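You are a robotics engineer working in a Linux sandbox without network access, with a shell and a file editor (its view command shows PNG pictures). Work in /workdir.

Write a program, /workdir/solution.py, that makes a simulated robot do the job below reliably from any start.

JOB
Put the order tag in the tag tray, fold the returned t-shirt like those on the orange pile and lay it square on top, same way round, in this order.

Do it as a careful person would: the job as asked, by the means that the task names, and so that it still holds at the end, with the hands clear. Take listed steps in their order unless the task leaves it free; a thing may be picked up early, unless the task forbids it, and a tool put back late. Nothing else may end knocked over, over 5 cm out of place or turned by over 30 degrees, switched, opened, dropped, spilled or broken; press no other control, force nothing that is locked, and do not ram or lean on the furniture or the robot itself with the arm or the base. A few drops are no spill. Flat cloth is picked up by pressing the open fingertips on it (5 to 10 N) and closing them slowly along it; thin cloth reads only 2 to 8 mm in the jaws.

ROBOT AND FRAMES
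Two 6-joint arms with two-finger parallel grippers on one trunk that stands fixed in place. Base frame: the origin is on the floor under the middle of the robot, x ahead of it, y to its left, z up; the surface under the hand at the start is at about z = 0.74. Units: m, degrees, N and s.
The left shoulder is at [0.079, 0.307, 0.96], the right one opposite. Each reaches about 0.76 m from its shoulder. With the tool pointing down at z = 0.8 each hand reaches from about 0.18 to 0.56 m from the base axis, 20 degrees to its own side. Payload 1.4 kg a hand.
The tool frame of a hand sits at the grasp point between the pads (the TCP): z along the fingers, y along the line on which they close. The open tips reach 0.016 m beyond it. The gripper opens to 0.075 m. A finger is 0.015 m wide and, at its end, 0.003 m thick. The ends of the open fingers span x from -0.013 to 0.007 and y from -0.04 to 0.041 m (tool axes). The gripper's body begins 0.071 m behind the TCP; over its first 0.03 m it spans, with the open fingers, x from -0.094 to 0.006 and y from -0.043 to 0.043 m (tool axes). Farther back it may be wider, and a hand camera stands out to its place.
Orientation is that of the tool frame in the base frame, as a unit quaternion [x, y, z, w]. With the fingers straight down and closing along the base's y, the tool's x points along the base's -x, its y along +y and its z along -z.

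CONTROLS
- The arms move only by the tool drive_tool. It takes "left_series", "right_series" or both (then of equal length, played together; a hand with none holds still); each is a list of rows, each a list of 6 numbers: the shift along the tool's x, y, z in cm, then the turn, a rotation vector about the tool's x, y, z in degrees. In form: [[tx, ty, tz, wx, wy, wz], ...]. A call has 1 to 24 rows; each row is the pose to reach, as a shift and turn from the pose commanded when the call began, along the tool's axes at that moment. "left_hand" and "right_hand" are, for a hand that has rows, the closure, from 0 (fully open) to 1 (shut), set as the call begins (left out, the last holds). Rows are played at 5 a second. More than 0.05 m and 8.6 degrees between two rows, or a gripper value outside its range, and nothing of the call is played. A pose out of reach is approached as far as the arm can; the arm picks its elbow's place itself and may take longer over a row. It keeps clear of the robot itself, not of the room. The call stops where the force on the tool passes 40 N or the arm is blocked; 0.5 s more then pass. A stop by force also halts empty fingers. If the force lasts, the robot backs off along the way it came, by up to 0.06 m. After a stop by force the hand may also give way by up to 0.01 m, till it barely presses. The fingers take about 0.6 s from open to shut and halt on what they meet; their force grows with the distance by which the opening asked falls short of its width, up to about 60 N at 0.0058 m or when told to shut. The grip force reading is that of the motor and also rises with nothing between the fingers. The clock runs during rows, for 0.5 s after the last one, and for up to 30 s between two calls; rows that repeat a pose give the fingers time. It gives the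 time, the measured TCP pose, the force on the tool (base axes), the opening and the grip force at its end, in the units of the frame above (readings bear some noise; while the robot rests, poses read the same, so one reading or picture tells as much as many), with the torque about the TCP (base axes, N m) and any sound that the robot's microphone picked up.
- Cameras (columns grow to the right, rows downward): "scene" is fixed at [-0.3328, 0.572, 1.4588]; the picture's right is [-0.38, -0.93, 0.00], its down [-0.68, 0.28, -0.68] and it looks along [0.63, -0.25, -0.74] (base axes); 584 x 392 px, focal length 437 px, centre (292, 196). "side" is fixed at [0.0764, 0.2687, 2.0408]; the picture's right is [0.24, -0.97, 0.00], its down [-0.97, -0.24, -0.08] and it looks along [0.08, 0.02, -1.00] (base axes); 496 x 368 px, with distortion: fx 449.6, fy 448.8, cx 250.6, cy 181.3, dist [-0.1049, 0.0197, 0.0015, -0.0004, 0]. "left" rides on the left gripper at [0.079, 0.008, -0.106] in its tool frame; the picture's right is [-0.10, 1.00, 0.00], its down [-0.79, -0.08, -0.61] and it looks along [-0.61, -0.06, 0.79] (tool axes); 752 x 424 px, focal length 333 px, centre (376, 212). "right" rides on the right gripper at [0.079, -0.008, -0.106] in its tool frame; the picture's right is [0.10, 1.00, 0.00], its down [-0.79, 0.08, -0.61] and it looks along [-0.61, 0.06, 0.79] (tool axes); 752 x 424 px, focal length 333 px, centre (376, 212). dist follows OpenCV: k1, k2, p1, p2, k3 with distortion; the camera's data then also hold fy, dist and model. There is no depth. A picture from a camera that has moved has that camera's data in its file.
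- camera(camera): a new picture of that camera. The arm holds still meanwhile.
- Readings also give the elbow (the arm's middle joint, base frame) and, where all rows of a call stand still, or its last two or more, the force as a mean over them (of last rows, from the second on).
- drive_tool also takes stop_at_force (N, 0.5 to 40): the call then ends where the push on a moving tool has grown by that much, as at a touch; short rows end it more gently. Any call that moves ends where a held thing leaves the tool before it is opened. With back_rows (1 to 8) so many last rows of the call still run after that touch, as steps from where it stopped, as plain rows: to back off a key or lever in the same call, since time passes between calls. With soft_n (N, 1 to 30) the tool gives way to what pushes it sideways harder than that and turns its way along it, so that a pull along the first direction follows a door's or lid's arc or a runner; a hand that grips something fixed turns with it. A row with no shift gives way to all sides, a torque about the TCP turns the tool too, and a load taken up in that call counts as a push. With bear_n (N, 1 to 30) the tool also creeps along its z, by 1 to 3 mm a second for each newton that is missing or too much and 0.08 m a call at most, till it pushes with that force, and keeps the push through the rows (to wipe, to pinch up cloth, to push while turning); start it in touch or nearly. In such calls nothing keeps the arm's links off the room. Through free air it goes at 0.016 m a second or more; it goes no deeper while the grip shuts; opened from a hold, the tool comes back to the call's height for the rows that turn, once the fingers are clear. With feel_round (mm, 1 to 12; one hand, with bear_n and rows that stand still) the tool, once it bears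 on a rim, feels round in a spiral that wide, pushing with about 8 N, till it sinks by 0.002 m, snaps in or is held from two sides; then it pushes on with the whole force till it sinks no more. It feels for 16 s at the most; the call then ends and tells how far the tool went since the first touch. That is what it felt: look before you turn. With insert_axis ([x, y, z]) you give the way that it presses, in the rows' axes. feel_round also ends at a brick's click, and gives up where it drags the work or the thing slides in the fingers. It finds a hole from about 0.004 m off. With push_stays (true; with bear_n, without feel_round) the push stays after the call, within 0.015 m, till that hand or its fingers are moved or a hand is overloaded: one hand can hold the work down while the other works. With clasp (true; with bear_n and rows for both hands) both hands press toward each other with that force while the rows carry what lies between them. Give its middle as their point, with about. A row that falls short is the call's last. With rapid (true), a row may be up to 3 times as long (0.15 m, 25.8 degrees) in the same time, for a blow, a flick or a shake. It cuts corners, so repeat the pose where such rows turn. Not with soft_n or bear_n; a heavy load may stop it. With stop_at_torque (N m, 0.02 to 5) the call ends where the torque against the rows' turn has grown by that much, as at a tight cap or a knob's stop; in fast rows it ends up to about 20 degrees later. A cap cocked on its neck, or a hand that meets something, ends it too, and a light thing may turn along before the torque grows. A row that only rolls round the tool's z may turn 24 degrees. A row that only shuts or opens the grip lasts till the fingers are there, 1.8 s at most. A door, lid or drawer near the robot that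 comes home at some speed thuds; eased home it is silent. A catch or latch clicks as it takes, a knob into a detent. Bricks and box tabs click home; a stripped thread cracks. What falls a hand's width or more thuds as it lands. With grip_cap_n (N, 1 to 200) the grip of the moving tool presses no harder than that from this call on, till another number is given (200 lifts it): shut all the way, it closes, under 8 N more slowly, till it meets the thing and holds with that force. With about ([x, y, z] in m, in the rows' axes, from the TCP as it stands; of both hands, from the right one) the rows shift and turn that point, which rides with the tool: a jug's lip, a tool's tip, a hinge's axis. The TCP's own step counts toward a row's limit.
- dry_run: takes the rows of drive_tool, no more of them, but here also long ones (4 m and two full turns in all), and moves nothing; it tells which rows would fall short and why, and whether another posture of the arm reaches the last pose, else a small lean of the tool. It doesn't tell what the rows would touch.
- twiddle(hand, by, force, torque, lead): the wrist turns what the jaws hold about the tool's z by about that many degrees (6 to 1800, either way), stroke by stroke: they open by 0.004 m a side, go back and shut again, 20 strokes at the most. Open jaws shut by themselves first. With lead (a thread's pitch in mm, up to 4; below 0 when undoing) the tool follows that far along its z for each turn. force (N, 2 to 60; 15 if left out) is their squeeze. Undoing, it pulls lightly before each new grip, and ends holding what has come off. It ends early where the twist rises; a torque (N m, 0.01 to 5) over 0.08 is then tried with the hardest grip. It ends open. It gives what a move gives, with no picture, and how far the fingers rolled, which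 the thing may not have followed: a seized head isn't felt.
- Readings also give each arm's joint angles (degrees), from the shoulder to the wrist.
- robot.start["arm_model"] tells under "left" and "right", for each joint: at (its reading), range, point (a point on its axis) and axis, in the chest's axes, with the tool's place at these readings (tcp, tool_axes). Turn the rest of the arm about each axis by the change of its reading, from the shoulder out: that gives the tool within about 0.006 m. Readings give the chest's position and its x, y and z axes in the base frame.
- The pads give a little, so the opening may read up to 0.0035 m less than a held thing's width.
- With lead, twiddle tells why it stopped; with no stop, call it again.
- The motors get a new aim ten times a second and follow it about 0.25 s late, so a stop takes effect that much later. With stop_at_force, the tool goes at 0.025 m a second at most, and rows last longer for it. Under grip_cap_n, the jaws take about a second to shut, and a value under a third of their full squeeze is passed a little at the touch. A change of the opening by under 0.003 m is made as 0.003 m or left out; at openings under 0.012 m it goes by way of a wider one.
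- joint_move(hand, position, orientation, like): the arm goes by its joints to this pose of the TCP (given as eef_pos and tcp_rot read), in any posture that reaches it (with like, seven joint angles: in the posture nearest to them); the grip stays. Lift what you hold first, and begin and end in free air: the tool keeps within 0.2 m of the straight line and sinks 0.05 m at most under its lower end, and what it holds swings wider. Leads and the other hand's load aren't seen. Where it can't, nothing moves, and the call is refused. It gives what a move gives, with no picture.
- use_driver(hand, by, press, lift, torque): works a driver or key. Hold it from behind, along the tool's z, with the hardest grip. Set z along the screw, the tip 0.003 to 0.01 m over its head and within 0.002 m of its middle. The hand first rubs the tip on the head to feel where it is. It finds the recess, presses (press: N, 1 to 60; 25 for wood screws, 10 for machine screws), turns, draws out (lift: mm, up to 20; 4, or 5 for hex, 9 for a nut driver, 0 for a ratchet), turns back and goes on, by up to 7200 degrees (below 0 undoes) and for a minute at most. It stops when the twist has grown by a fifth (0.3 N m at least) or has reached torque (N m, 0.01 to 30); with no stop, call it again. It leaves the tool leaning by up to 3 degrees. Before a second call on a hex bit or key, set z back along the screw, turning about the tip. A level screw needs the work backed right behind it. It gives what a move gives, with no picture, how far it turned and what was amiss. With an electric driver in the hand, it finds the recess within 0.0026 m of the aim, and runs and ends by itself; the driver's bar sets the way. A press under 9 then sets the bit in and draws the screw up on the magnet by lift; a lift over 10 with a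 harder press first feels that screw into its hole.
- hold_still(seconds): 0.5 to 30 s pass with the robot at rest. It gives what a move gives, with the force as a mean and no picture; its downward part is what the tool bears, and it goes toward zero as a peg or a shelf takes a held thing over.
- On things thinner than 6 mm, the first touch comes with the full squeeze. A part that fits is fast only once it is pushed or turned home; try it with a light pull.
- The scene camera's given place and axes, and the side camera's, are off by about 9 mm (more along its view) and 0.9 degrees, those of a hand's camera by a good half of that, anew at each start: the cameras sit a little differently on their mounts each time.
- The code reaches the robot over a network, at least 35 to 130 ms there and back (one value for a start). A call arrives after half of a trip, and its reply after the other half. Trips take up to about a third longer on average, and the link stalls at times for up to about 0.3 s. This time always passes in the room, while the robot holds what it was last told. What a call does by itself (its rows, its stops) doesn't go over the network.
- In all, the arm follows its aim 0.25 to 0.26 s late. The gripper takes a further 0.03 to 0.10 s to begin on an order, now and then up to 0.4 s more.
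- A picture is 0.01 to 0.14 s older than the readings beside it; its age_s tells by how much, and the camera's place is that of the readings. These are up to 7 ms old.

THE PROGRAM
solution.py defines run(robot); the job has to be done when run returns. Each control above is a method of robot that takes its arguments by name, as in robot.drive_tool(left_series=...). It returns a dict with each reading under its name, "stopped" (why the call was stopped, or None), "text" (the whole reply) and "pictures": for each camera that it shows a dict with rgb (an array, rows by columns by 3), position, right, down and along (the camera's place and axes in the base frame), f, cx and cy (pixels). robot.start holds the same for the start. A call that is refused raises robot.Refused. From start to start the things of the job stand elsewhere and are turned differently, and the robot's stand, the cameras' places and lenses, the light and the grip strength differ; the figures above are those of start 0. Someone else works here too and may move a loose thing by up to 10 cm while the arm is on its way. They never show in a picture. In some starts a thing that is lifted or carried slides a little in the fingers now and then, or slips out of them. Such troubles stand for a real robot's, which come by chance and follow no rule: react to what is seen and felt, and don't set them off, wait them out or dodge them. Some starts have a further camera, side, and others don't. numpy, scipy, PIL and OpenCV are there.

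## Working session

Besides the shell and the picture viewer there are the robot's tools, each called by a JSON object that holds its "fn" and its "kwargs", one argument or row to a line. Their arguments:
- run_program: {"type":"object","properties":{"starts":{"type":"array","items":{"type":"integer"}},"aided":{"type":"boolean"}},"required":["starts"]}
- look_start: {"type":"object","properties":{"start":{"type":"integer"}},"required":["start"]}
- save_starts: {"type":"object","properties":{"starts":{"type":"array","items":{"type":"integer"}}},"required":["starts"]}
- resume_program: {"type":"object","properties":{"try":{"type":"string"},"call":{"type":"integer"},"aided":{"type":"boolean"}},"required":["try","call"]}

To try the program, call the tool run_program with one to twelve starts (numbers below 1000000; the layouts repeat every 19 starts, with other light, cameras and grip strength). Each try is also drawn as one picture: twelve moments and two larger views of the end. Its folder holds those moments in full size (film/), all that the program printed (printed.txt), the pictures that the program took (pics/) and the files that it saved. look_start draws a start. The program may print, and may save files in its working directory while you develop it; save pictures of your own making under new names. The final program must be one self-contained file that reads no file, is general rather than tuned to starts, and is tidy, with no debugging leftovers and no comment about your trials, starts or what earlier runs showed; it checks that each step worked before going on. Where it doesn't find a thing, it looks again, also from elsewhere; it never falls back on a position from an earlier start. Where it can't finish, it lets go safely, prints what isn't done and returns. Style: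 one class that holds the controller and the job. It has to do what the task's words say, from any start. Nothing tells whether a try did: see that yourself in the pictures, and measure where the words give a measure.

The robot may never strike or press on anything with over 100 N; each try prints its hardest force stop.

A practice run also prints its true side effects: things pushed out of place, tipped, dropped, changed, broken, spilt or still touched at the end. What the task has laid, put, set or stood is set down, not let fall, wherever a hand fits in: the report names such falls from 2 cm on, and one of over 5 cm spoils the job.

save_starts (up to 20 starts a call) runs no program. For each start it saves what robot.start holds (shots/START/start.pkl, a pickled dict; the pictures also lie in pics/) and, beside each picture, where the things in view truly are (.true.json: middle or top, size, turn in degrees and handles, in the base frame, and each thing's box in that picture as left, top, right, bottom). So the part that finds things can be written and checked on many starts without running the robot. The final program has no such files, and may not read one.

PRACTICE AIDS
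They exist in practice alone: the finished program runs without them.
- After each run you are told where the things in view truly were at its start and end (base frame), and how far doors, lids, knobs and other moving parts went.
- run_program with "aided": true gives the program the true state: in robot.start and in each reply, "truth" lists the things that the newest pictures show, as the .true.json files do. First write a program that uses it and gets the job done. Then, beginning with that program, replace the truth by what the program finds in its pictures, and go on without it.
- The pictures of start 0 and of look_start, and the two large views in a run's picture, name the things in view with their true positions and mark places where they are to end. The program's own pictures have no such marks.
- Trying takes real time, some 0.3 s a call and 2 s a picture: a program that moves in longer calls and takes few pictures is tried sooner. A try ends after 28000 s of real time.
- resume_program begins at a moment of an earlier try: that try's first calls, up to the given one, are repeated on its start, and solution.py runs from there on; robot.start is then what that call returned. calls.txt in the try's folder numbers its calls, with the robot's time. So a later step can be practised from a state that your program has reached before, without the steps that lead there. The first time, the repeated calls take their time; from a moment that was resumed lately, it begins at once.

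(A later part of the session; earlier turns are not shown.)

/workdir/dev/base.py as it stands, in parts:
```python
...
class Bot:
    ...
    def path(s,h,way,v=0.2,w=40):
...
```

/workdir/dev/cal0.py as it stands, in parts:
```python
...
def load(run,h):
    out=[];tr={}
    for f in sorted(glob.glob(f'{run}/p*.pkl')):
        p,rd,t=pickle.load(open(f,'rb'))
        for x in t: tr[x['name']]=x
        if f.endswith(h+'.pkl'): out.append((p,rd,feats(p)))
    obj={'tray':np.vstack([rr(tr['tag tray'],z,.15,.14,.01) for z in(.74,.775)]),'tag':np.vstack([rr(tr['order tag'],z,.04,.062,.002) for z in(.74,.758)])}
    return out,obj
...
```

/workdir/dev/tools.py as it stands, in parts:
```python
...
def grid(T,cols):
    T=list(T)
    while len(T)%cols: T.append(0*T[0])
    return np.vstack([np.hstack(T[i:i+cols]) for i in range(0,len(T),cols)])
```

View /workdir/tmp/t.png

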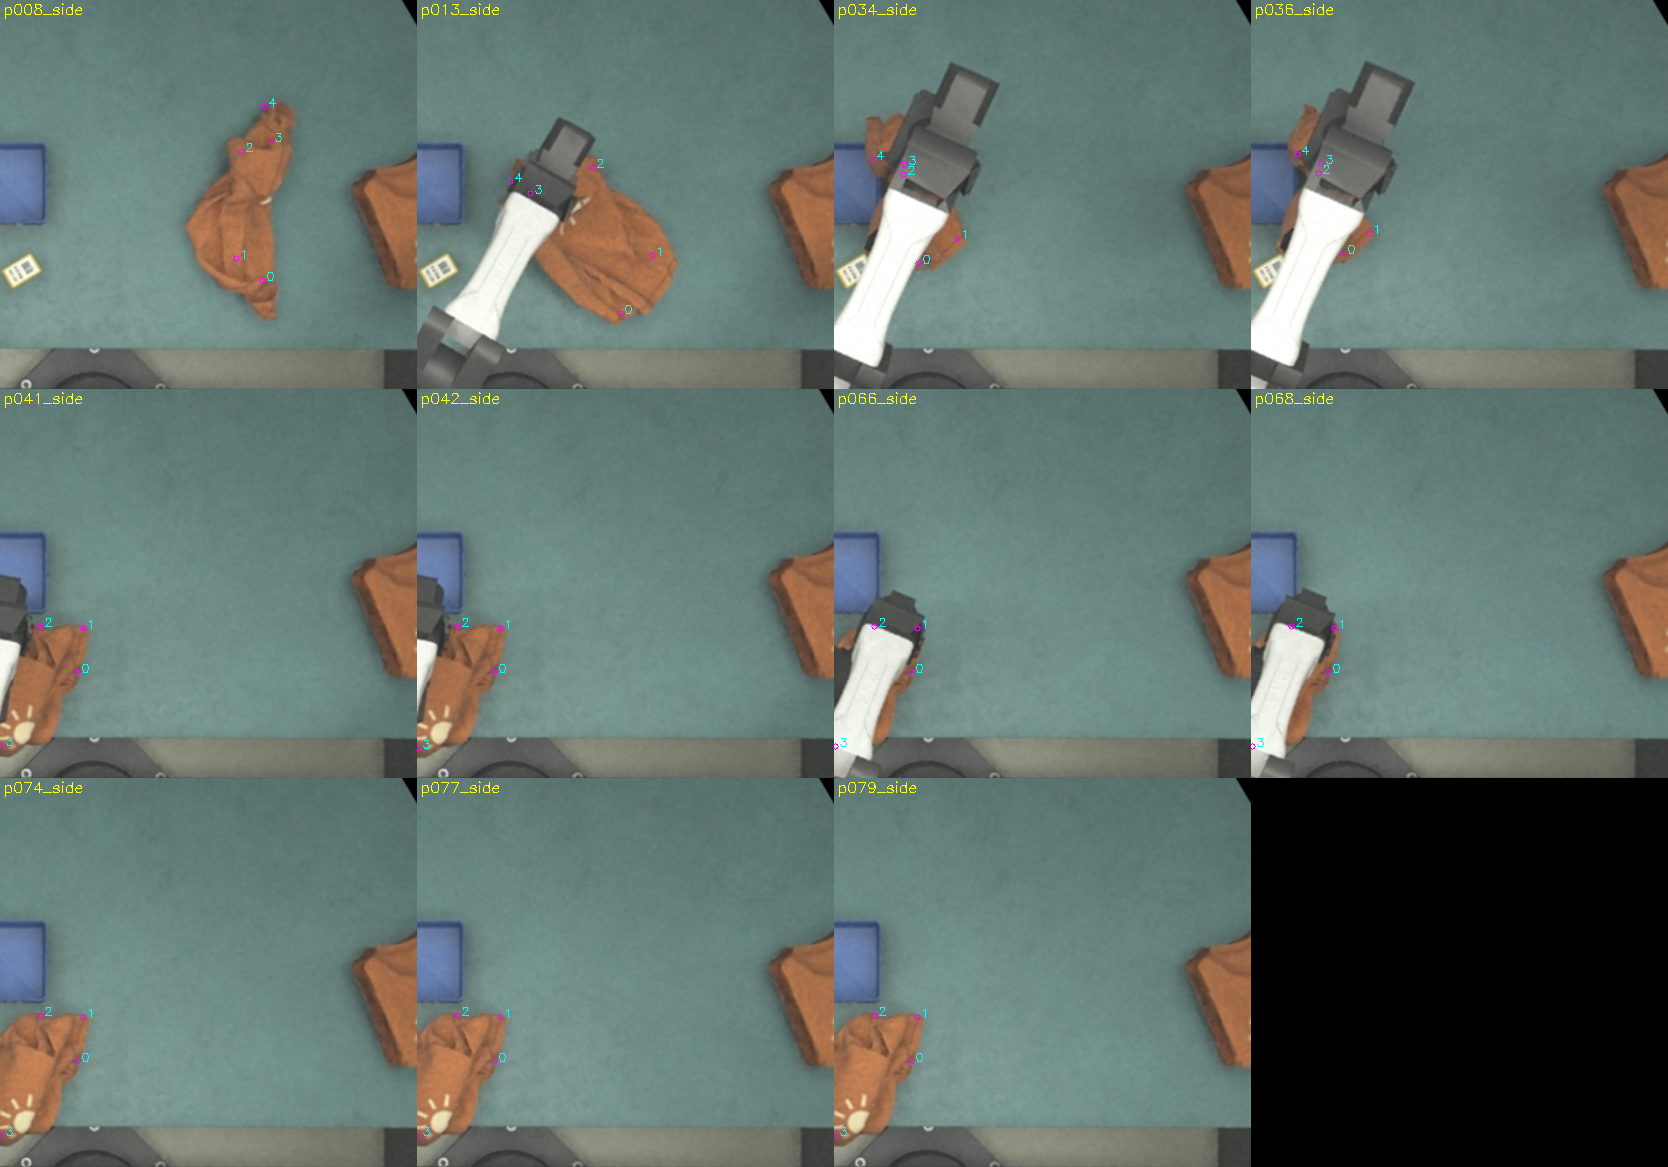

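```bash
cd /workdir; ls; ls dev runs; cat dev/kin.py; cat dev/base.py
```

```text
dev
pics
runs
shots
solution.py
start0
tmp
dev:
base.py
cal0.py
cal1.py
e1.py
e2.py
e3.py
kin.py
last.sh
mont.py
tools.py
top.py

runs:
002_start4
003_start10
003_start16
003_start4
004_start16
005_start16
006_start16
007_start16
008_start16
009_start16
010_start16
import numpy as np
from scipy.spatial.transform import Rotation as Rot, Slerp
BASE = {'left': np.array([0.06, 0.3, 0.96]), 'right': np.array([0.06, -0.3, 0.96])}
DOWN = np.diag([-1., 1., -1.])
def rx(a): c,s=np.cos(a),np.sin(a); return np.array([[1,0,0],[0,c,-s],[0,s,c]])
def ry(a): c,s=np.cos(a),np.sin(a); return np.array([[c,0,s],[0,1,0],[-s,0,c]])
def rz(a): c,s=np.cos(a),np.sin(a); return np.array([[c,-s,0],[s,c,0],[0,0,1]])
def aim(yaw, tilt=0., roll=0.):
    return rz(np.radians(yaw)) @ ry(-np.radians(tilt)) @ rz(np.radians(roll)) @ DOWN
LIM = np.array([[-140,140],[-88,118],[2,175],[-88,88],[-88,88],[-118,118]],float)
def ik(hand, p, R):
    """canonical joints: yaw, shoulder, elbow, wrist pitch, wrist side, roll (deg) or None"""
    w = np.asarray(p) - 0.044*R[:,0] - 0.1663*R[:,2] - BASE[hand]
    th = np.arctan2(w[1], w[0])
    M = rz(-th) @ R @ DOWN
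    b = np.arcsin(np.clip(-M[1,2],-1,1)); a = np.arctan2(M[0,2], M[2,2]); c = np.arctan2(M[1,0], M[1,1])
    r = np.hypot(w[0], w[1]) - 0.02 + 0.074*np.sin(a); z = w[2] + 0.074*np.cos(a)
    L1, L2 = 0.264, np.hypot(0.245, 0.06); d = np.hypot(r, z)
    k = (d*d - L1*L1 - L2*L2)/(2*L1*L2)
    if abs(k) > 1: return None
    e = np.arccos(k)
    q2 = np.arctan2(r, z) - np.arctan2(L2*np.sin(e), L1+L2*np.cos(e))
    q3 = e + np.arctan2(0.06, 0.245)
    return np.degrees([th, q2, q3, a+np.pi-q2-q3, b, c])
def canon(hand, q):
    q=np.asarray(q,float); s = -1 if hand=='left' else 1
    return np.array([s*q[0], q[1], q[3], q[4], -s*(q[5]-90), -s*q[6]])
def fk(hand, q):
    t=np.radians(q); R=rz(t[0]); p=BASE[hand]+R@[0.02,0,0]
    R=R@ry(t[1]); p=p+R@[0,0,0.264]
    R=R@ry(t[2]-np.pi/2); p=p+R@[0.245,0,0.06]
    R=R@ry(t[3]-np.pi/2); p=p+R@[0,0,-0.074]
    R=R@rx(t[4])@rz(t[5]); p=p+R@[-0.044,0,-0.1663]
    return p, R@DOWN
def ok(hand,p,R,m=3):
    q=ik(hand,p,R)
    return q is not None and (q>LIM[:,0]+m).all() and (q<LIM[:,1]-m).all() and q[2]>38
import pickle, time, cv2
class Bot:
    def __init__(s, robot, off=None, cam=None):
        s.r=robot; s.last=robot.start; s.n=0; s.log=[]; s.f=open('trace.txt','w')
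        s.off=off or {h:np.zeros(6) for h in BASE}; s.mount=cam or {h:np.zeros(6) for h in BASE}
        s.cmd={h:s.read(h) for h in BASE}; s.truth=robot.start.get('truth')
    def say(s,*a): print(*a,file=s.f,flush=True)
    def read(s,h): return np.array(s.last[h+'_eef_pos']), Rot.from_quat(s.last[h+'_tcp_rot']).as_matrix()
    def conv(s,h,P,sign):
        q=ik(h,*P)
        if q is None: s.say('unreachable',h,P[0]); return P
        return fk(h,q+sign*np.array(s.off[h]))
    def pose(s,h): return s.conv(h,s.read(h),1)
    def goal(s,h): return s.conv(h,s.cmd[h],1)
    def call(s,name,**k):
        r=getattr(s.r,name)(**k)
        if 'left_eef_pos' in r: s.last=r
        s.n+=1
        s.log.append((name,k,{a:b for a,b in r.items() if a!='pictures'},dict(s.cmd)))
        if r.get('stopped'): s.say('   STOP',r['stopped'])
        return r
    def rep(s,h,tag=''):
        p,R=s.read(h); c=s.cmd[h]
        s.say(f"[{s.n}] t={s.last['time_s']:.1f} {tag} {h} p={np.round(s.pose(h)[0],3)} err={np.round((p-c[0])*1000)} rot={np.round(Rot.from_matrix(R@c[1].T).as_rotvec(degrees=True))} F={s.last[h+'_wrist_force']} w={s.last[h+'_grip_width']} g={s.last[h+'_finger_force']}")
    def path(s,h,way,v=0.2,w=40):
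        p,R=s.goal(h); out=[]
        for p1,R1 in way:
            p1=p if p1 is None else np.array(p1,float); R1=R if R1 is None else R1
            rv=Rot.from_matrix(R.T@R1).as_rotvec()
            n=int(np.ceil(max(np.linalg.norm(p1-p)/(v/5),np.degrees(np.linalg.norm(rv))/(w/5),1e-6)))
            out+=[(p+(p1-p)*i/n,R@Rot.from_rotvec(rv*i/n).as_matrix()) for i in range(1,n+1)]
            p,R=p1,R1
        return out
    def play(s,paths,grip={},**k):
        n=max(map(len,paths.values()))
        paths={h:[s.conv(h,x,-1) for x in P+[P[-1]]*(n-len(P))] for h,P in paths.items()}
        for i in range(0,n,24):
            a=dict(k)
            for h,P in paths.items():
                p,R=s.cmd[h]
                a[h+'_series']=[[*(R.T@(q-p)*100).tolist(),*Rot.from_matrix(R.T@Q).as_rotvec(degrees=True).tolist()] for q,Q in P[i:i+24]]
                if h in grip: a[h+'_hand']=grip[h]
                s.cmd[h]=P[i:i+24][-1]
            r=s.call('drive_tool',**a)
            if r['stopped']:
                for h in paths: s.cmd[h]=s.read(h)
                break
        for h in paths:
            if np.linalg.norm(s.read(h)[0]-s.cmd[h][0])>0.04: s.rep(h,'far'); s.say([l for l in r['text'].split('\n') if not l.startswith(('left','right','chest','time'))])
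        return r
    def go(s,h,*way,v=0.22,w=40,grip=None,**k):
        return s.play({h:s.path(h,way,v,w)},{} if grip is None else {h:grip},**k)
    def both(s,L,R,v=0.22,**k):
        P={'left':[],'right':[]}; cur={h:s.goal(h) for h in P}
        for a,b in zip(L,R):
            nx={h:(cur[h][0] if x[0] is None else np.array(x[0],float),cur[h][1] if x[1] is None else x[1]) for h,x in(('left',a),('right',b))}
            rv={h:Rot.from_matrix(cur[h][1].T@nx[h][1]).as_rotvec() for h in P}
            n=int(np.ceil(max(max(np.linalg.norm(nx[h][0]-cur[h][0])/(v/5),np.degrees(np.linalg.norm(rv[h]))/(8*max(1,v/.24)),1e-6) for h in P)))
            for h in P: P[h]+=[(cur[h][0]+(nx[h][0]-cur[h][0])*i/n,cur[h][1]@Rot.from_rotvec(rv[h]*i/n).as_matrix()) for i in range(1,n+1)]
            cur=nx
        return s.play(P,**k)
    def still(s,h,n,grip=None,**k):
        return s.play({h:[s.goal(h)]*n},{} if grip is None else {h:grip},**k)
    def pinch(s,h,xy,R,grip=0.4,z=0.74,deep=0.013,over=0.06):
        tip=np.array([*xy,0.74])-0.014*R[:,2]
        P=s.path(h,[(tip+[0,0,over],R)],0.24,42); c=s.cmd[h]; s.cmd[h]=s.conv(h,P[-1],-1)
        P+=s.path(h,[(tip+[0,0,0.015],R)],0.15)+[(tip+[0,0,0.003],R),(tip-[0,0,deep],R)]; s.cmd[h]=c
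        s.play({h:P},{h:grip}); s.rep(h,'press')
        s.still(h,1,grip=1,grip_cap_n=60); s.rep(h,'shut')
    def pic(s,c,tag=''):
        r=s.call('camera',camera=c); p=dict(r['pictures'][c]); s.truth=r.get('truth')
        if c in BASE:
            p0,R0=s.read(c); p1,R1=s.pose(c); m=np.array(s.mount[c]); dR=R1@Rot.from_rotvec(m[:3],degrees=True).as_matrix()@R0.T
            p['position']=p1+R1@(R0.T@(p['position']-p0)+m[3:]/1000)
            for k in('right','down','along'): p[k]=dR@p[k]
        pickle.dump((p,{a:b for a,b in s.last.items() if a!='pictures'},r.get('truth')),open(f'p{s.n:03d}_{c}{tag}.pkl','wb'))
        return p
    def shirt(s,c='scene'):
        s.pic(c)
        for t in s.truth or []:
            if t['name'].startswith('returned'):
                s.say(f'[{s.n}] shirt',{k:t[k] for k in('own_corners','neck','top_z','lies_open')}); return t
    def save(s):
        pickle.dump(s.log,open('log.pkl','wb'))
OFF16={'right':[-0.47,0.83,0.75,1.17,-1.49,-0.19],'left':[0.06,0.26,-0.43,-0.31,0.37,-0.98]}
CAM16={'right':[0.2,-0.1,0,0.4,1.2,-6.1],'left':[0.26,-0.45,0.28,4,-2.5,-3.6]}
def az(h,p): return np.degrees(np.arctan2(p[1]-BASE[h][1],p[0]-BASE[h][0]))
def easy(h,p,roll=0,least=0,dyaw=0):
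    for t in np.arange(least,125,1.):
        R=aim(az(h,p)+dyaw,t,roll)
        if ok(h,p,R,5): return np.array(p,float),R
    raise Exception(f'no reach {h} {p}')
def line(h,pts,roll=0,least=0,step=0.05):
    out=[]
    for a,c in zip(pts,pts[1:]):
        a=np.array(a,float);c=np.array(c,float); n=int(np.ceil(np.linalg.norm(c-a)/step))
        out+=[easy(h,a+(c-a)*i/n,roll,least) for i in range(1,n+1)]
    return out
def shake(b,h,n=3,a=0.1):
    p,R=b.goal(h); b.play({h:[(p+[0,0,dz],R) for dz in [-a,0]*n+[0]]},rapid=True)
def look(b,h='right',p=(0.3,-0.15,1.04),yaw=5,tilt=10):
    b.go(h,(p,aim(yaw,tilt))); t=b.shirt(h); b.pic('side'); return t
def view(b,out,c,tr=None):
    pass
def lift(b,h,top=(0.42,-0.12,1.42)):
    p=b.goal(h)[0]
    b.go(h,*line(h,[p,p+[0,0,0.05]],least=tilt_of(b.goal(h)[1])),*line(h,[p+[0,0,0.05],(top[0]+.05,top[1],1.0),top],least=tilt_of(b.goal(h)[1])))
def tilt_of(R): return np.degrees(np.arccos(-R[2,2]))
def pull(b,h,g,to,up=0.08,roll=0,z=0.74,grip=0.4,end=0.02,v=0.2):
    g=np.array([*g[:2],0.76]); to=np.array([*to[:2],0.754+end])
    t=max(tilt_of(easy(h,g+[0,0,.06])[1]),tilt_of(easy(h,g)[1]))
    b.pinch(h,g[:2],aim(az(h,g),t,0) if not roll else aim(az(h,g)+roll,t),z=z,grip=grip); b.pic(h)
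    p=b.goal(h)[0]
    b.go(h,*line(h,[p,p+(to-p)*0.25+[0,0,up],p+(to-p)*0.6+[0,0,up],to],least=min(t,15)),v=v); b.rep(h,'pulled')
    b.still(h,1,grip=0.3); b.go(h,*line(h,[b.goal(h)[0],b.goal(h)[0]+[0,0,0.08]],least=tilt_of(b.goal(h)[1])))
def away(b,h='right'):
    b.go(h,([0.28,-0.45,1.04],aim(-20,12)) if h=='right' else ([0.25,0.45,1.05],aim(20,15)),grip=0); return b.shirt('side')

def run(robot):
    b=Bot(robot,OFF16,CAM16)
    try: main(b)
    except Exception:
        import traceback; b.say(traceback.format_exc())
    b.save()

def proj(c,P):
    d=np.asarray(P)-np.array(c['position']); x=d@np.array(c['right']); y=d@np.array(c['down']); z=d@np.array(c['along'])
    x=x/z;y=y/z
    if c.get('dist') is not None:
        k1,k2,p1,p2,k3=c['dist']; r2=x*x+y*y; k=1+k1*r2+k2*r2**2+k3*r2**3
        x,y=x*k+2*p1*x*y+p2*(r2+2*x*x), y*k+p1*(r2+2*y*y)+2*p2*x*y
    return c['f']*x+c['cx'], c.get('fy',c['f'])*y+c['cy'], z
def cloud(b,t):
    c=b.pic('side'); X,Y=np.meshgrid(np.arange(0.2,0.85,0.002),np.arange(-0.42,0.3,0.002),indexing='ij')
    u,v,w=proj(c,np.stack([X,Y,0*X+0.745],-1)); im=cv2.GaussianBlur(cv2.remap(c['rgb'],u.astype('f4'),v.astype('f4'),1).astype('f4'),(0,0),1)+4
    m=np.log(im[...,0]/im[...,1])>0.2; n,cc=cv2.connectedComponents(m.astype('u1'))
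    P=np.c_[X[m],Y[m]]; k=cc[m][np.linalg.norm(P-t['centre'][:2],axis=1).argmin()]
    return np.c_[X[cc==k],Y[cc==k]]
def extreme(P,near,r=0.06,inset=0.018):
    Q=P[np.linalg.norm(P-near[:2],axis=1)<r]; e=Q[np.linalg.norm(Q-P.mean(0),axis=1).argmax()]
    u=P[np.linalg.norm(P-e,axis=1)<0.04].mean(0)-e; return e+inset*u/np.linalg.norm(u)
def two(x,z,w,yc=-0.1): return easy('left',[x,yc+w/2,z],least=10),easy('right',[x,yc-w/2,z],least=10)
def mv(b,*pts,**k):
    W=[two(*p) for p in pts]; b.both([w[0] for w in W],[w[1] for w in W],**k)
def stretch(b,x,z,w,wmax=0.56):
    while True:
        mv(b,(x,z,w)); gap=b.pose('left')[0][1]-b.pose('right')[0][1]; f=(b.last['right_wrist_force'][1]-b.last['left_wrist_force'][1])/2
        b.say('stretch',round(w,3),round(gap,3),round(f,1))
        if w-gap>0.012 or w>wmax: return gap
        w+=0.025
def spread(b,x0,x1,yc=-0.1,L=0.44):
    w=min(0.2,b.goal('left')[0][1]-b.goal('right')[0][1]); w=max(w,0.17)
    mv(b,(0.47,0.92,w),(0.48,1.08,w),(0.48,1.24,w)); w=stretch(b,0.48,1.24,w+0.03)-0.005
    b.shirt('side')
    P={h:[(b.goal(h)[0]+[0,0,dz],b.goal(h)[1]) for dz in(-.1,0,-.1,0,0)] for h in BASE}; b.play(P,rapid=True)
    b.shirt('side')
    mv(b,*[(x0+(x1-x0)*f,0.76+L*(1-f)**1.15+0.012,w) for f in np.linspace(0,1,7)]); b.rep('left'); b.rep('right')
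    b.play({h:[b.goal(h)] for h in BASE},{h:0.3 for h in BASE})
    mv(b,(x1+0.01,0.88,w)); b.both([([0.25,0.45,1.05],aim(20,15))],[([0.25,-0.5,1.04],aim(-40,15))],grip={h:0 for h in BASE})
    return b.shirt('side')
```

```bash
cd /workdir; cat dev/tools.py dev/top.py dev/mont.py dev/cal0.py dev/cal1.py; cat shots/0/pics/000_scene.true.json | head -120
```

```text
import sys; sys.path.insert(0,'/workdir/dev')
import pickle, json, glob, numpy as np, cv2
from kin import *
np.set_printoptions(precision=4,suppress=True,linewidth=200)
def proj(c,P):
    d=np.asarray(P)-np.array(c['position']); x=d@np.array(c['right']); y=d@np.array(c['down']); z=d@np.array(c['along'])
    x=x/z;y=y/z
    if c.get('dist') is not None:
        k1,k2,p1,p2,k3=c['dist']; r2=x*x+y*y; k=1+k1*r2+k2*r2**2+k3*r2**3
        x,y=x*k+2*p1*x*y+p2*(r2+2*x*x), y*k+p1*(r2+2*y*y)+2*p2*x*y
    return c['f']*x+c['cx'], c.get('fy',c['f'])*y+c['cy'], z
def ortho(c,x0,x1,y0,y1,res,z=0.74,im=None):
    xs=np.arange(x1,x0,-res); ys=np.arange(y1,y0,-res)
    X,Y=np.meshgrid(xs,ys,indexing='ij'); P=np.stack([X,Y,np.full_like(X,z)],-1)
    u,v,w=proj(c,P); u[w<0]=-1
    return cv2.remap(c['rgb'] if im is None else im,u.astype('f4'),v.astype('f4'),cv2.INTER_LINEAR)
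def rect(t,z=None):
    a=np.radians(t['yaw']); s=t['size']; c=np.array(t['centre'])
    return np.array([c+rz(a)@[i*s[0]/2,j*s[1]/2,s[2]/2 if z is None else z] for i,j in((1,1),(1,-1),(-1,-1),(-1,1))])
def grid(T,cols):
    T=list(T)
    while len(T)%cols: T.append(0*T[0])
    return np.vstack([np.hstack(T[i:i+cols]) for i in range(0,len(T),cols)])
"""top.py run [cams] : ortho views of all pictures of a run"""
from tools import *
import os
d=sys.argv[1] if len(sys.argv)>1 and sys.argv[1]!='-' else max(glob.glob('/workdir/runs/*/'),key=os.path.getmtime)
cams=(sys.argv[2] if len(sys.argv)>2 else 'side').split(',')
res=float(sys.argv[3]) if len(sys.argv)>3 else 0.0018
box=eval(sys.argv[4]) if len(sys.argv)>4 else (0.15,0.85,-0.5,0.25)
T=[]
for f in sorted(glob.glob(d+'/p[0-9]*.pkl')):
    if not any(f.endswith(c+'.pkl') for c in cams): continue
    p,rd,tr=pickle.load(open(f,'rb'))
    o=ortho(p,*box,res,z=0.745)[:,:,::-1].copy()
    for t in tr or []:
        if t['name'].startswith('ret'):
            for k,c in enumerate(t['own_corners']+[t['neck']]):
                u,v=int((box[3]-c[1])/res),int((box[1]-c[0])/res); cv2.circle(o,(u,v),3,(255,0,255),1); cv2.putText(o,str(k),(u+4,v),0,.4,(255,255,0))
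    cv2.putText(o,os.path.basename(f)[:-4],(3,14),0,0.5,(0,255,255),1); T.append(o)
cv2.imwrite('/workdir/tmp/t.png',grid(T,min(len(T),max(1,1900//T[0].shape[1]))))
import sys,cv2,numpy as np,glob,os
def fit(im,w,h):
    s=min(w/im.shape[1],h/im.shape[0]); im=cv2.resize(im,None,fx=s,fy=s,interpolation=cv2.INTER_AREA)
    o=np.zeros((h,w,3),np.uint8); o[:im.shape[0],:im.shape[1]]=im; return o
def mont(fs,cols,w,h,out='/workdir/tmp/m.png'):
    T=[]
    for f in fs:
        t=fit(cv2.imread(f),w,h); cv2.putText(t,os.path.basename(f)[:-4],(3,14),0,0.5,(0,255,255),1); T.append(t)
    while len(T)%cols: T.append(0*T[0])
    cv2.imwrite(out,np.vstack([np.hstack(T[i:i+cols]) for i in range(0,len(T),cols)]))
if __name__=='__main__':
    cols,w,h=map(int,sys.argv[1:4]); mont(sys.argv[4:],cols,w,h)
from tools import *
from scipy.optimize import least_squares
from scipy.spatial import ConvexHull
def labels(rgb):
    im=cv2.GaussianBlur(rgb.astype('f4'),(0,0),1.0)+4
    a=np.log(im[...,0]/im[...,1]); b=np.log(im[...,2]/im[...,1])
    t=(a<-0.13)&(abs(b)<0.15)&(im[...,1]>60)
    a0,b0=np.median(a[t]),np.median(b[t])
    L=np.zeros(a.shape,'u1')
    L[(a<a0*0.5)&(abs(b-b0)<0.2)]=1
    L[(b-b0>0.17)&(a<0.0)]=2
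    L[(a>0.1)&(b<-0.1)]=5
    L[(a>0.29)&(b<-0.15)&(b>-0.6)]=3
    L[(b<-0.33)&(a<0.2)&(a>-0.15)&(im[...,1]>110)]=4
    return L
def contour(m):
    cs,_=cv2.findContours(m.astype('u1'),cv2.RETR_EXTERNAL,cv2.CHAIN_APPROX_NONE)
    return [c[:,0].astype(float) for c in cs]
def feats(p):
    L=labels(p['rgb']); H,W=L.shape; out={}
    teal=cv2.morphologyEx((L==1).astype('u1'),cv2.MORPH_OPEN,np.ones((5,5)))
    dteal=cv2.distanceTransform(1-teal,cv2.DIST_L2,3)
    dark=(p['rgb'].max(-1)<85)&(L==0)
    dark=cv2.morphologyEx(dark.astype('u1'),cv2.MORPH_OPEN,np.ones((3,3)))
    n,cc=cv2.connectedComponents(dark); fing=np.isin(cc,[k for k in np.unique(cc[-3:,250:500]) if k]); fing[:160]=0
    dfing=cv2.distanceTransform((~fing).astype('u1'),cv2.DIST_L2,3)
    def good(c):
        i=c.astype(int); return (c[:,0]>2)&(c[:,0]<W-3)&(c[:,1]>2)&(c[:,1]<H-3)&(dfing[i[:,1],i[:,0]]>6)
    for name,k,amin in(('tray',2,300),('tag',4,40)):
        cs=[c for c in contour(cv2.morphologyEx((L==k).astype('u1'),cv2.MORPH_CLOSE,np.ones((5,5)))) if len(c)>20]
        cs=[c[good(c)&(dteal[c[:,1].astype(int),c[:,0].astype(int)]<4)] for c in cs]
        cs=[c for c in cs if len(c)>25]
        if cs: out[name]=max(cs,key=len)[::3]
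    obj=cv2.dilate(np.isin(L,(2,3,4)).astype('u1'),np.ones((13,13)))
    cs=[c for c in contour(teal) if len(c)>200]
    c=np.vstack(cs); i=c.astype(int); out['edge']=c[good(c)&(obj[i[:,1],i[:,0]]==0)][::6]
    return out
def sd(poly,pts):
    e=ConvexHull(poly).equations; return (pts@e[:,:2].T+e[:,2]).max(1)
def rr(t,z,sx,sy,r):
    a=np.radians(np.arange(0,360,22.5)+11.25); P=np.c_[np.sign(np.cos(a))*(sx/2-r)+r*np.cos(a)/np.cos(.196),np.sign(np.sin(a))*(sy/2-r)+r*np.sin(a)/np.cos(.196),0*a]
    return P@rz(np.radians(t['yaw'])).T+[*t['centre'][:2],z]
def resid(c,F,obj,edges):
    r=[]
    for k in('tray','tag'):
        if k in F:
            u,v,w=proj(c,obj[k]); r.append(sd(np.c_[u,v],F[k])+0.5 if (w>0.02).all() else 0*F[k][:,0]+20)
    e=F['edge']; D=np.c_[(e[:,0]-c['cx'])/c['f'],(e[:,1]-c['cy'])/c['f'],np.ones(len(e))]@np.array([c['right'],c['down'],c['along']])
    R=[]
    for P,d in edges:
        n=np.cross(P-c['position'],d); n/=np.linalg.norm(n); R.append(D@n*c['f']/np.hypot(n@c['right'],n@c['down']))
    R=np.array(R); r.append(R[abs(R).argmin(0),np.arange(len(e))])
    return np.concatenate(r)
def load(run,h):
    out=[];tr={}
    for f in sorted(glob.glob(f'{run}/p*.pkl')):
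        p,rd,t=pickle.load(open(f,'rb'))
        for x in t: tr[x['name']]=x
        if f.endswith(h+'.pkl'): out.append((p,rd,feats(p)))
    obj={'tray':np.vstack([rr(tr['tag tray'],z,.15,.14,.01) for z in(.74,.775)]),'tag':np.vstack([rr(tr['order tag'],z,.04,.062,.002) for z in(.74,.758)])}
    return out,obj
def moved(p,R,t):
    c=dict(p); c['position']=p['position']+t
    for k in('right','down','along'): c[k]=R@p[k]
    return c
def edges(e): return [(np.array([e[0],0,.74]),[0,1,0]),(np.array([e[1],0,.74]),[0,1,0]),(np.array([0,e[2],.74]),[1,0,0]),(np.array([0,e[3],.74]),[1,0,0])]
if __name__=='__main__':
  for run,e0 in(('runs/003_start16',[0.22,0.92,0.5,-0.8]),('runs/003_start4',[0.22,0.92,0.5,-0.8]),('runs/003_start10',[0.22,0.92,0.6,-0.7])):
    for h in('right','left'):
        D,obj=load(run,h)
        def cams(x):
            C=[]
            for p,rd,F in D:
                q=ik(h,rd[h+'_eef_pos'],Rot.from_quat(rd[h+'_tcp_rot']).as_matrix())
                p0,R0=fk(h,q); p1,R1=fk(h,q+x[:6])
                dR=R1@Rot.from_rotvec(x[6:9],degrees=True).as_matrix()@R0.T
                c=moved(p,dR,0); c['position']=p1+R1@(R0.T@(p['position']-p0)+x[9:12]/1000); C.append(c)
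            return C
        def f(x):
            return np.concatenate([resid(c,d[2],obj,edges(x[12:16])) for c,d in zip(cams(x),D)]+[x[:6]/3,x[6:9]/0.5,x[9:12]/4,(x[12:16]-e0)/0.02])
        x=np.r_[np.zeros(12),e0]
        for fs in(15,5,1.5): x=least_squares(f,x,loss='cauchy',f_scale=fs,x_scale=[1]*9+[3]*3+[.01]*4,max_nfev=15).x
        print(run,h,np.round(x,3))
        print('  med',np.round([np.median(abs(resid(c,d[2],obj,edges(x[12:16])))) for c,d in zip(cams(x),D)],1))
        for (p,rd,F),c in list(zip(D,cams(x)))[:4]:
            q=ik(h,rd[h+'_eef_pos'],Rot.from_quat(rd[h+'_tcp_rot']).as_matrix()); print('   dp',np.round((fk(h,q+x[:6])[0]-fk(h,q)[0])*1000,1),end='')
        print()
        pickle.dump((x,cams(x)),open(f'tmp/cal_{run[5:]}_{h}.pkl','wb'))
from cal0 import *
def torq(q):
    t=np.radians(q); e=0.264*np.sin(t[1]); a=t[1]+t[2]-np.pi/2; f=0.245*np.cos(a)+0.06*np.sin(a); b=a+t[3]-np.pi/2
    g=-(0.074+0.06*np.cos(t[4]))*np.sin(b)
    return np.array([0,(1.4*e+f+0.6*g)/.5,(f+0.6*g)/.25,g/.13,-np.sin(t[4])*np.cos(b),0])
for run in('runs/003_start16','runs/003_start4','runs/003_start10'):
    h='right'; D,obj=load(run,h); x0=pickle.load(open(f'tmp/cal_{run[5:]}_{h}.pkl','rb'))[0]
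    Q=[ik(h,rd[h+'_eef_pos'],Rot.from_quat(rd[h+'_tcp_rot']).as_matrix()) for p,rd,F in D]
    log=pickle.load(open(run+'/log.pkl','rb'))
    S=[]
    for i,(n,k,r,c) in enumerate(log):
        if n=='camera' and k['camera']==h:
            rows=log[i-1][1][h+'_series']; p,R=log[i-2][3][h]
            qq=[ik(h,p+R@np.array(w[:3])/100,R@Rot.from_rotvec(w[3:],degrees=True).as_matrix()) for w in [[0]*6]+rows]
            S.append(np.clip((qq[-1]-qq[max(0,len(qq)-3)])/1.0,-1,1))
    for mode in('off','sag','back','both'):
        def dq(x,i): return x[:6]+(x[16:22]*torq(Q[i]) if mode in('sag','both') else 0)+(x[22:28]*S[i] if mode in('back','both') else 0)
        def cams(x):
            C=[]
            for i,(p,rd,F) in enumerate(D):
                q=Q[i]; p0,R0=fk(h,q); p1,R1=fk(h,q+dq(x,i))
                dR=R1@Rot.from_rotvec(x[6:9],degrees=True).as_matrix()@R0.T
                c=moved(p,dR,0); c['position']=p1+R1@(R0.T@(p['position']-p0)+x[9:12]/1000); C.append(c)
            return C
        def f(x): return np.concatenate([resid(c,d[2],obj,edges(x[12:16])) for c,d in zip(cams(x),D)]+[x[:6]/3*5,x[6:9]/0.5*5,x[9:12]/4*5,(x[12:16]-x0[12:16])/0.02,x[16:]*3])
        x=np.r_[x0,np.zeros(12)]
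        for fs in(4,1.5): x=least_squares(f,x,loss='cauchy',f_scale=fs,x_scale=[1]*9+[3]*3+[.01]*4+[1]*12,max_nfev=20).x
        print(run,mode,'off',np.round(x[:6],2),'cam',np.round(x[6:12],1),'sag',np.round(x[16:22],2),'back',np.round(x[22:],2))
        print('  med',np.round([np.median(abs(resid(c,d[2],obj,edges(x[12:16])))) for c,d in zip(cams(x),D)],1),'dp',np.round(np.mean([(fk(h,q+dq(x,i))[0]-fk(h,q)[0])*1000 for i,q in enumerate(Q)],0),1))
{"time_s": 0.0, "things": [{"name": "order tag", "centre": [0.007, 0.515, 0.749], "size": [0.04, 0.062, 0.018], "yaw": 1.0, "tilt": 0, "foot_top_z": [0.74, 0.758], "box": [231, 315, 273, 351]}, {"name": "tray", "top": [0.163, 0.573, 0.744], "size": [0.144, 0.134], "yaw": -45.0}, {"name": "returned t-shirt", "centre": [0.397, 0.339, 0.762], "corners": [[0.322, 0.256, 0.755], [0.46, 0.267, 0.757], [0.461, 0.43, 0.751], [0.281, 0.395, 0.746]], "top_z": 0.805, "own_corners": [[0.373, 0.289, 0.743], [0.397, 0.346, 0.742], [0.462, 0.311, 0.741], [0.291, 0.401, 0.742]], "lies_open": 0.22, "neck": [0.411, 0.395, 0.742], "box": [223, 121, 314, 201]}, {"name": "tag tray", "centre": [0.163, 0.573, 0.757], "size": [0.15, 0.14, 0.035], "yaw": -45.0, "tilt": 0, "foot_top_z": [0.74, 0.775], "box": [139, 224, 245, 318]}, {"name": "folded orange t-shirt", "centre": [0.654, 0.029, 0.792], "size": [0.189, 0.229, 0.021], "yaw": -69.0, "tilt": 0, "foot_top_z": [0.782, 0.802], "box": [295, 49, 387, 79]}, {"name": "folded orange t-shirt", "centre": [0.657, 0.024, 0.771], "size": [0.189, 0.229, 0.021], "yaw": -67.0, "tilt": 0, "foot_top_z": [0.758, 0.783], "box": [297, 62, 387, 85]}, {"name": "folded orange t-shirt", "centre": [0.659, 0.033, 0.75], "size": [0.189, 0.229, 0.021], "yaw": -70.0, "tilt": 0, "foot_top_z": [0.738, 0.762], "box": [294, 67, 383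, 89]}]}
```

View /workdir/start0/pics/000_side.png

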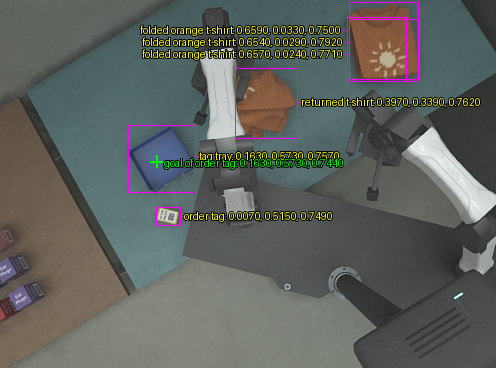

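```bash
cd /workdir; python dev/mont.py 5 380 282 $(for i in $(seq 0 18); do echo shots/$i/pics/000_side.png; done); ls shots/0 shots/0/pics; ls runs/00[4-9]*/ | head -100 | tr '\n' ' '
```

```text
shots/0:
pics
start.pkl

shots/0/pics:
000_left.json
000_left.png
000_left.true.json
000_right.json
000_right.png
000_right.true.json
000_scene.json
000_scene.png
000_scene.true.json
000_side.json
000_side.png
000_side.true.json
runs/004_start16/: calls.txt film film.png log.pkl p006_right.pkl p009_left.pkl p011_left.pkl p012_right.pkl pics printed.txt solution.py trace.txt  runs/005_start16/: calls.txt film film.png log.pkl p001_left.pkl p003_left.pkl p005_left.pkl p007_left.pkl p011_right.pkl p013_right.pkl p014_scene.pkl pics printed.txt solution.py trace.txt  runs/006_start16/: calls.txt film film.png log.pkl p007_right.pkl p008_side.pkl pics printed.txt solution.py trace.txt  runs/007_start16/: calls.txt film film.png log.pkl p001_side.pkl p006_right.pkl p011_left.pkl p018_right.pkl p019_side.pkl p024_right.pkl p029_left.pkl p036_right.pkl p037_side.pkl pics printed.txt solution.py trace.txt  runs/008_start16/: calls.txt film film.png p001_side.pkl p006_right.pkl pics printed.txt solution.py trace.txt  runs/009_start16/: calls.txt film film.png log.pkl p005_right.pkl p010_side.pkl p015_left.pkl p017_side.pkl p022_right.pkl p024_side.pkl p026_side.pkl p031_side.pkl p033_side.pkl p035_right.pkl p036_side.pkl pics printed.txt solution.py trace.txt 
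```

View /workdir/tmp/m.png

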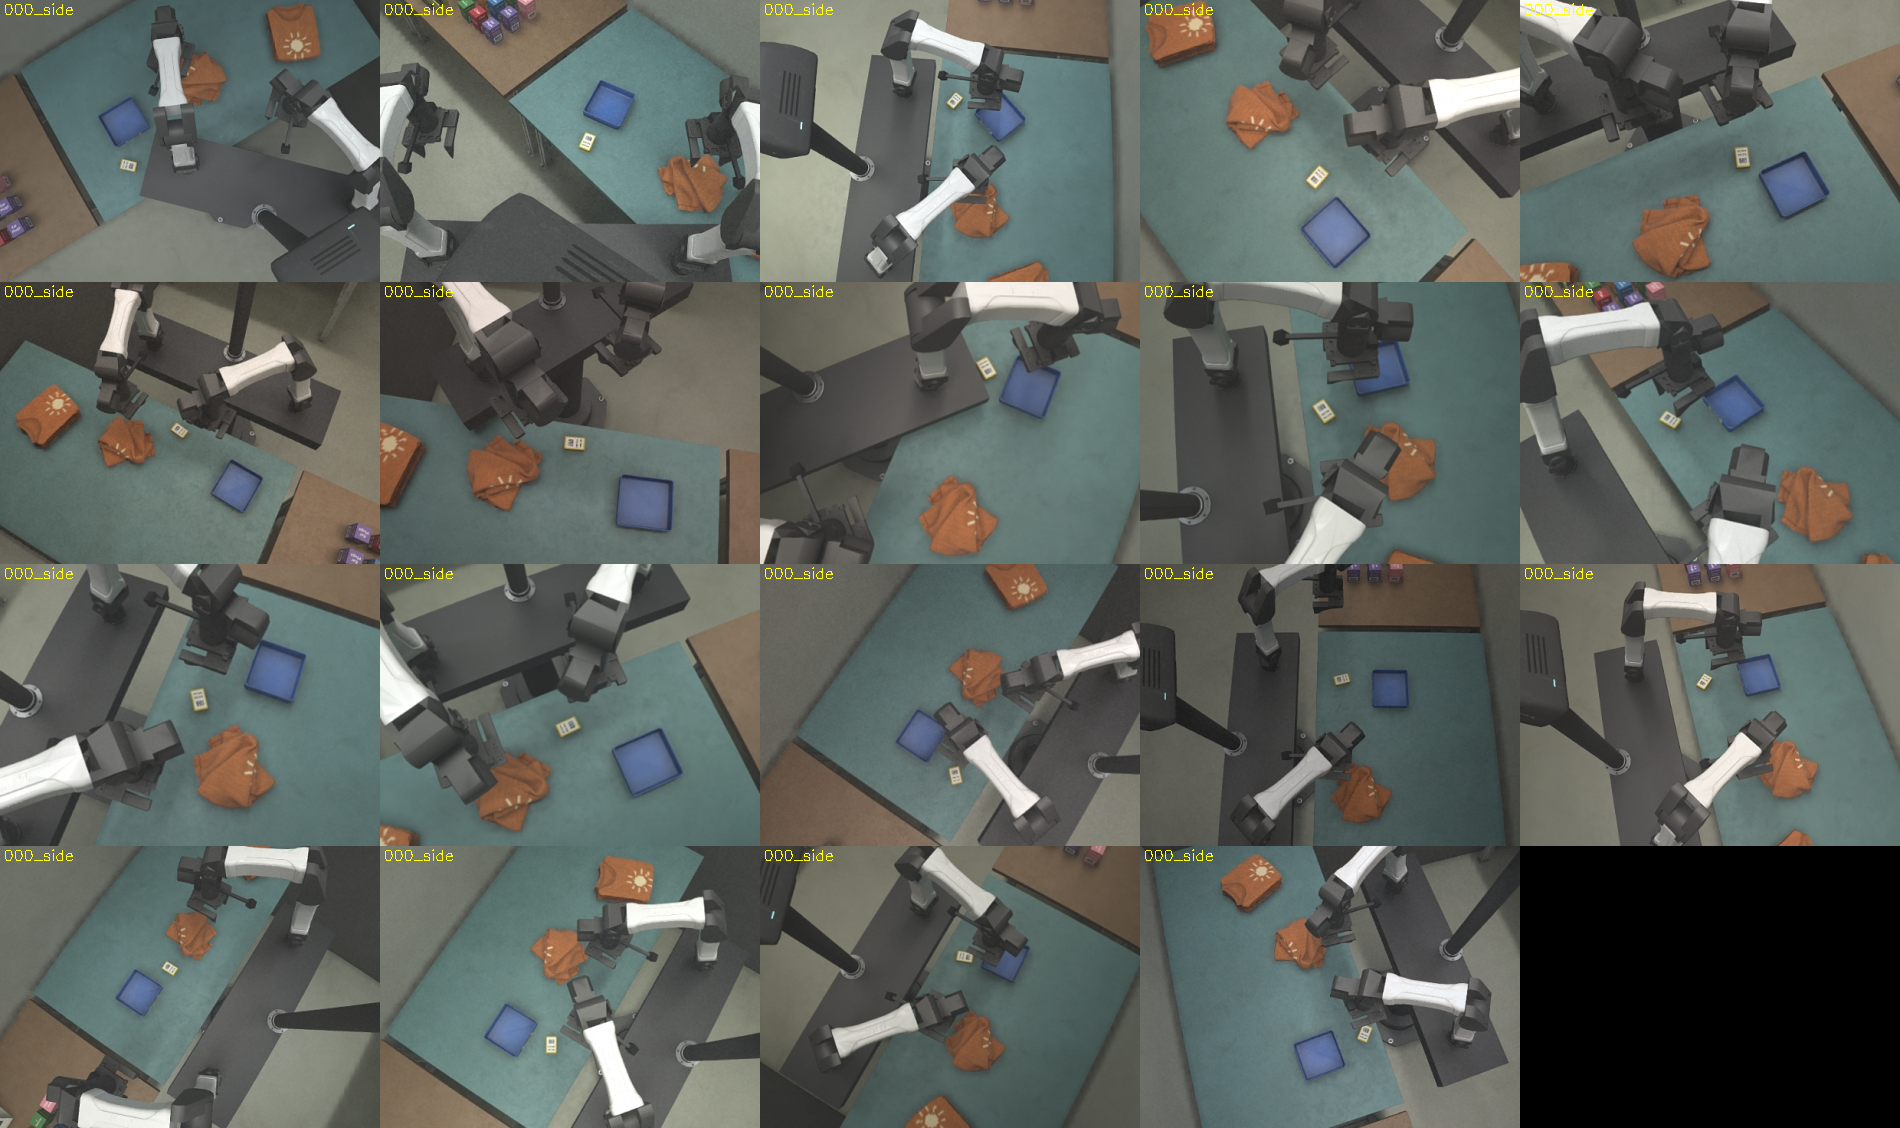

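```bash
cd /workdir; python - <<'E'
import sys; sys.path.insert(0,'dev')
from tools import *
T=[]
for f in ['runs/007_start16/p018_right.pkl','runs/007_start16/p036_right.pkl','runs/009_start16/p022_right.pkl','runs/009_start16/p035_right.pkl']:
    p,rd,tr=pickle.load(open(f,'rb')); im=p['rgb'][:,:,::-1].astype('f4')*1.5; T.append(np.clip(im,0,255).astype('u1'))
cv2.imwrite('tmp/m.png',grid(T,2))
E
python dev/top.py runs/009_start16 side 0.002
```

```text
(no output)
```

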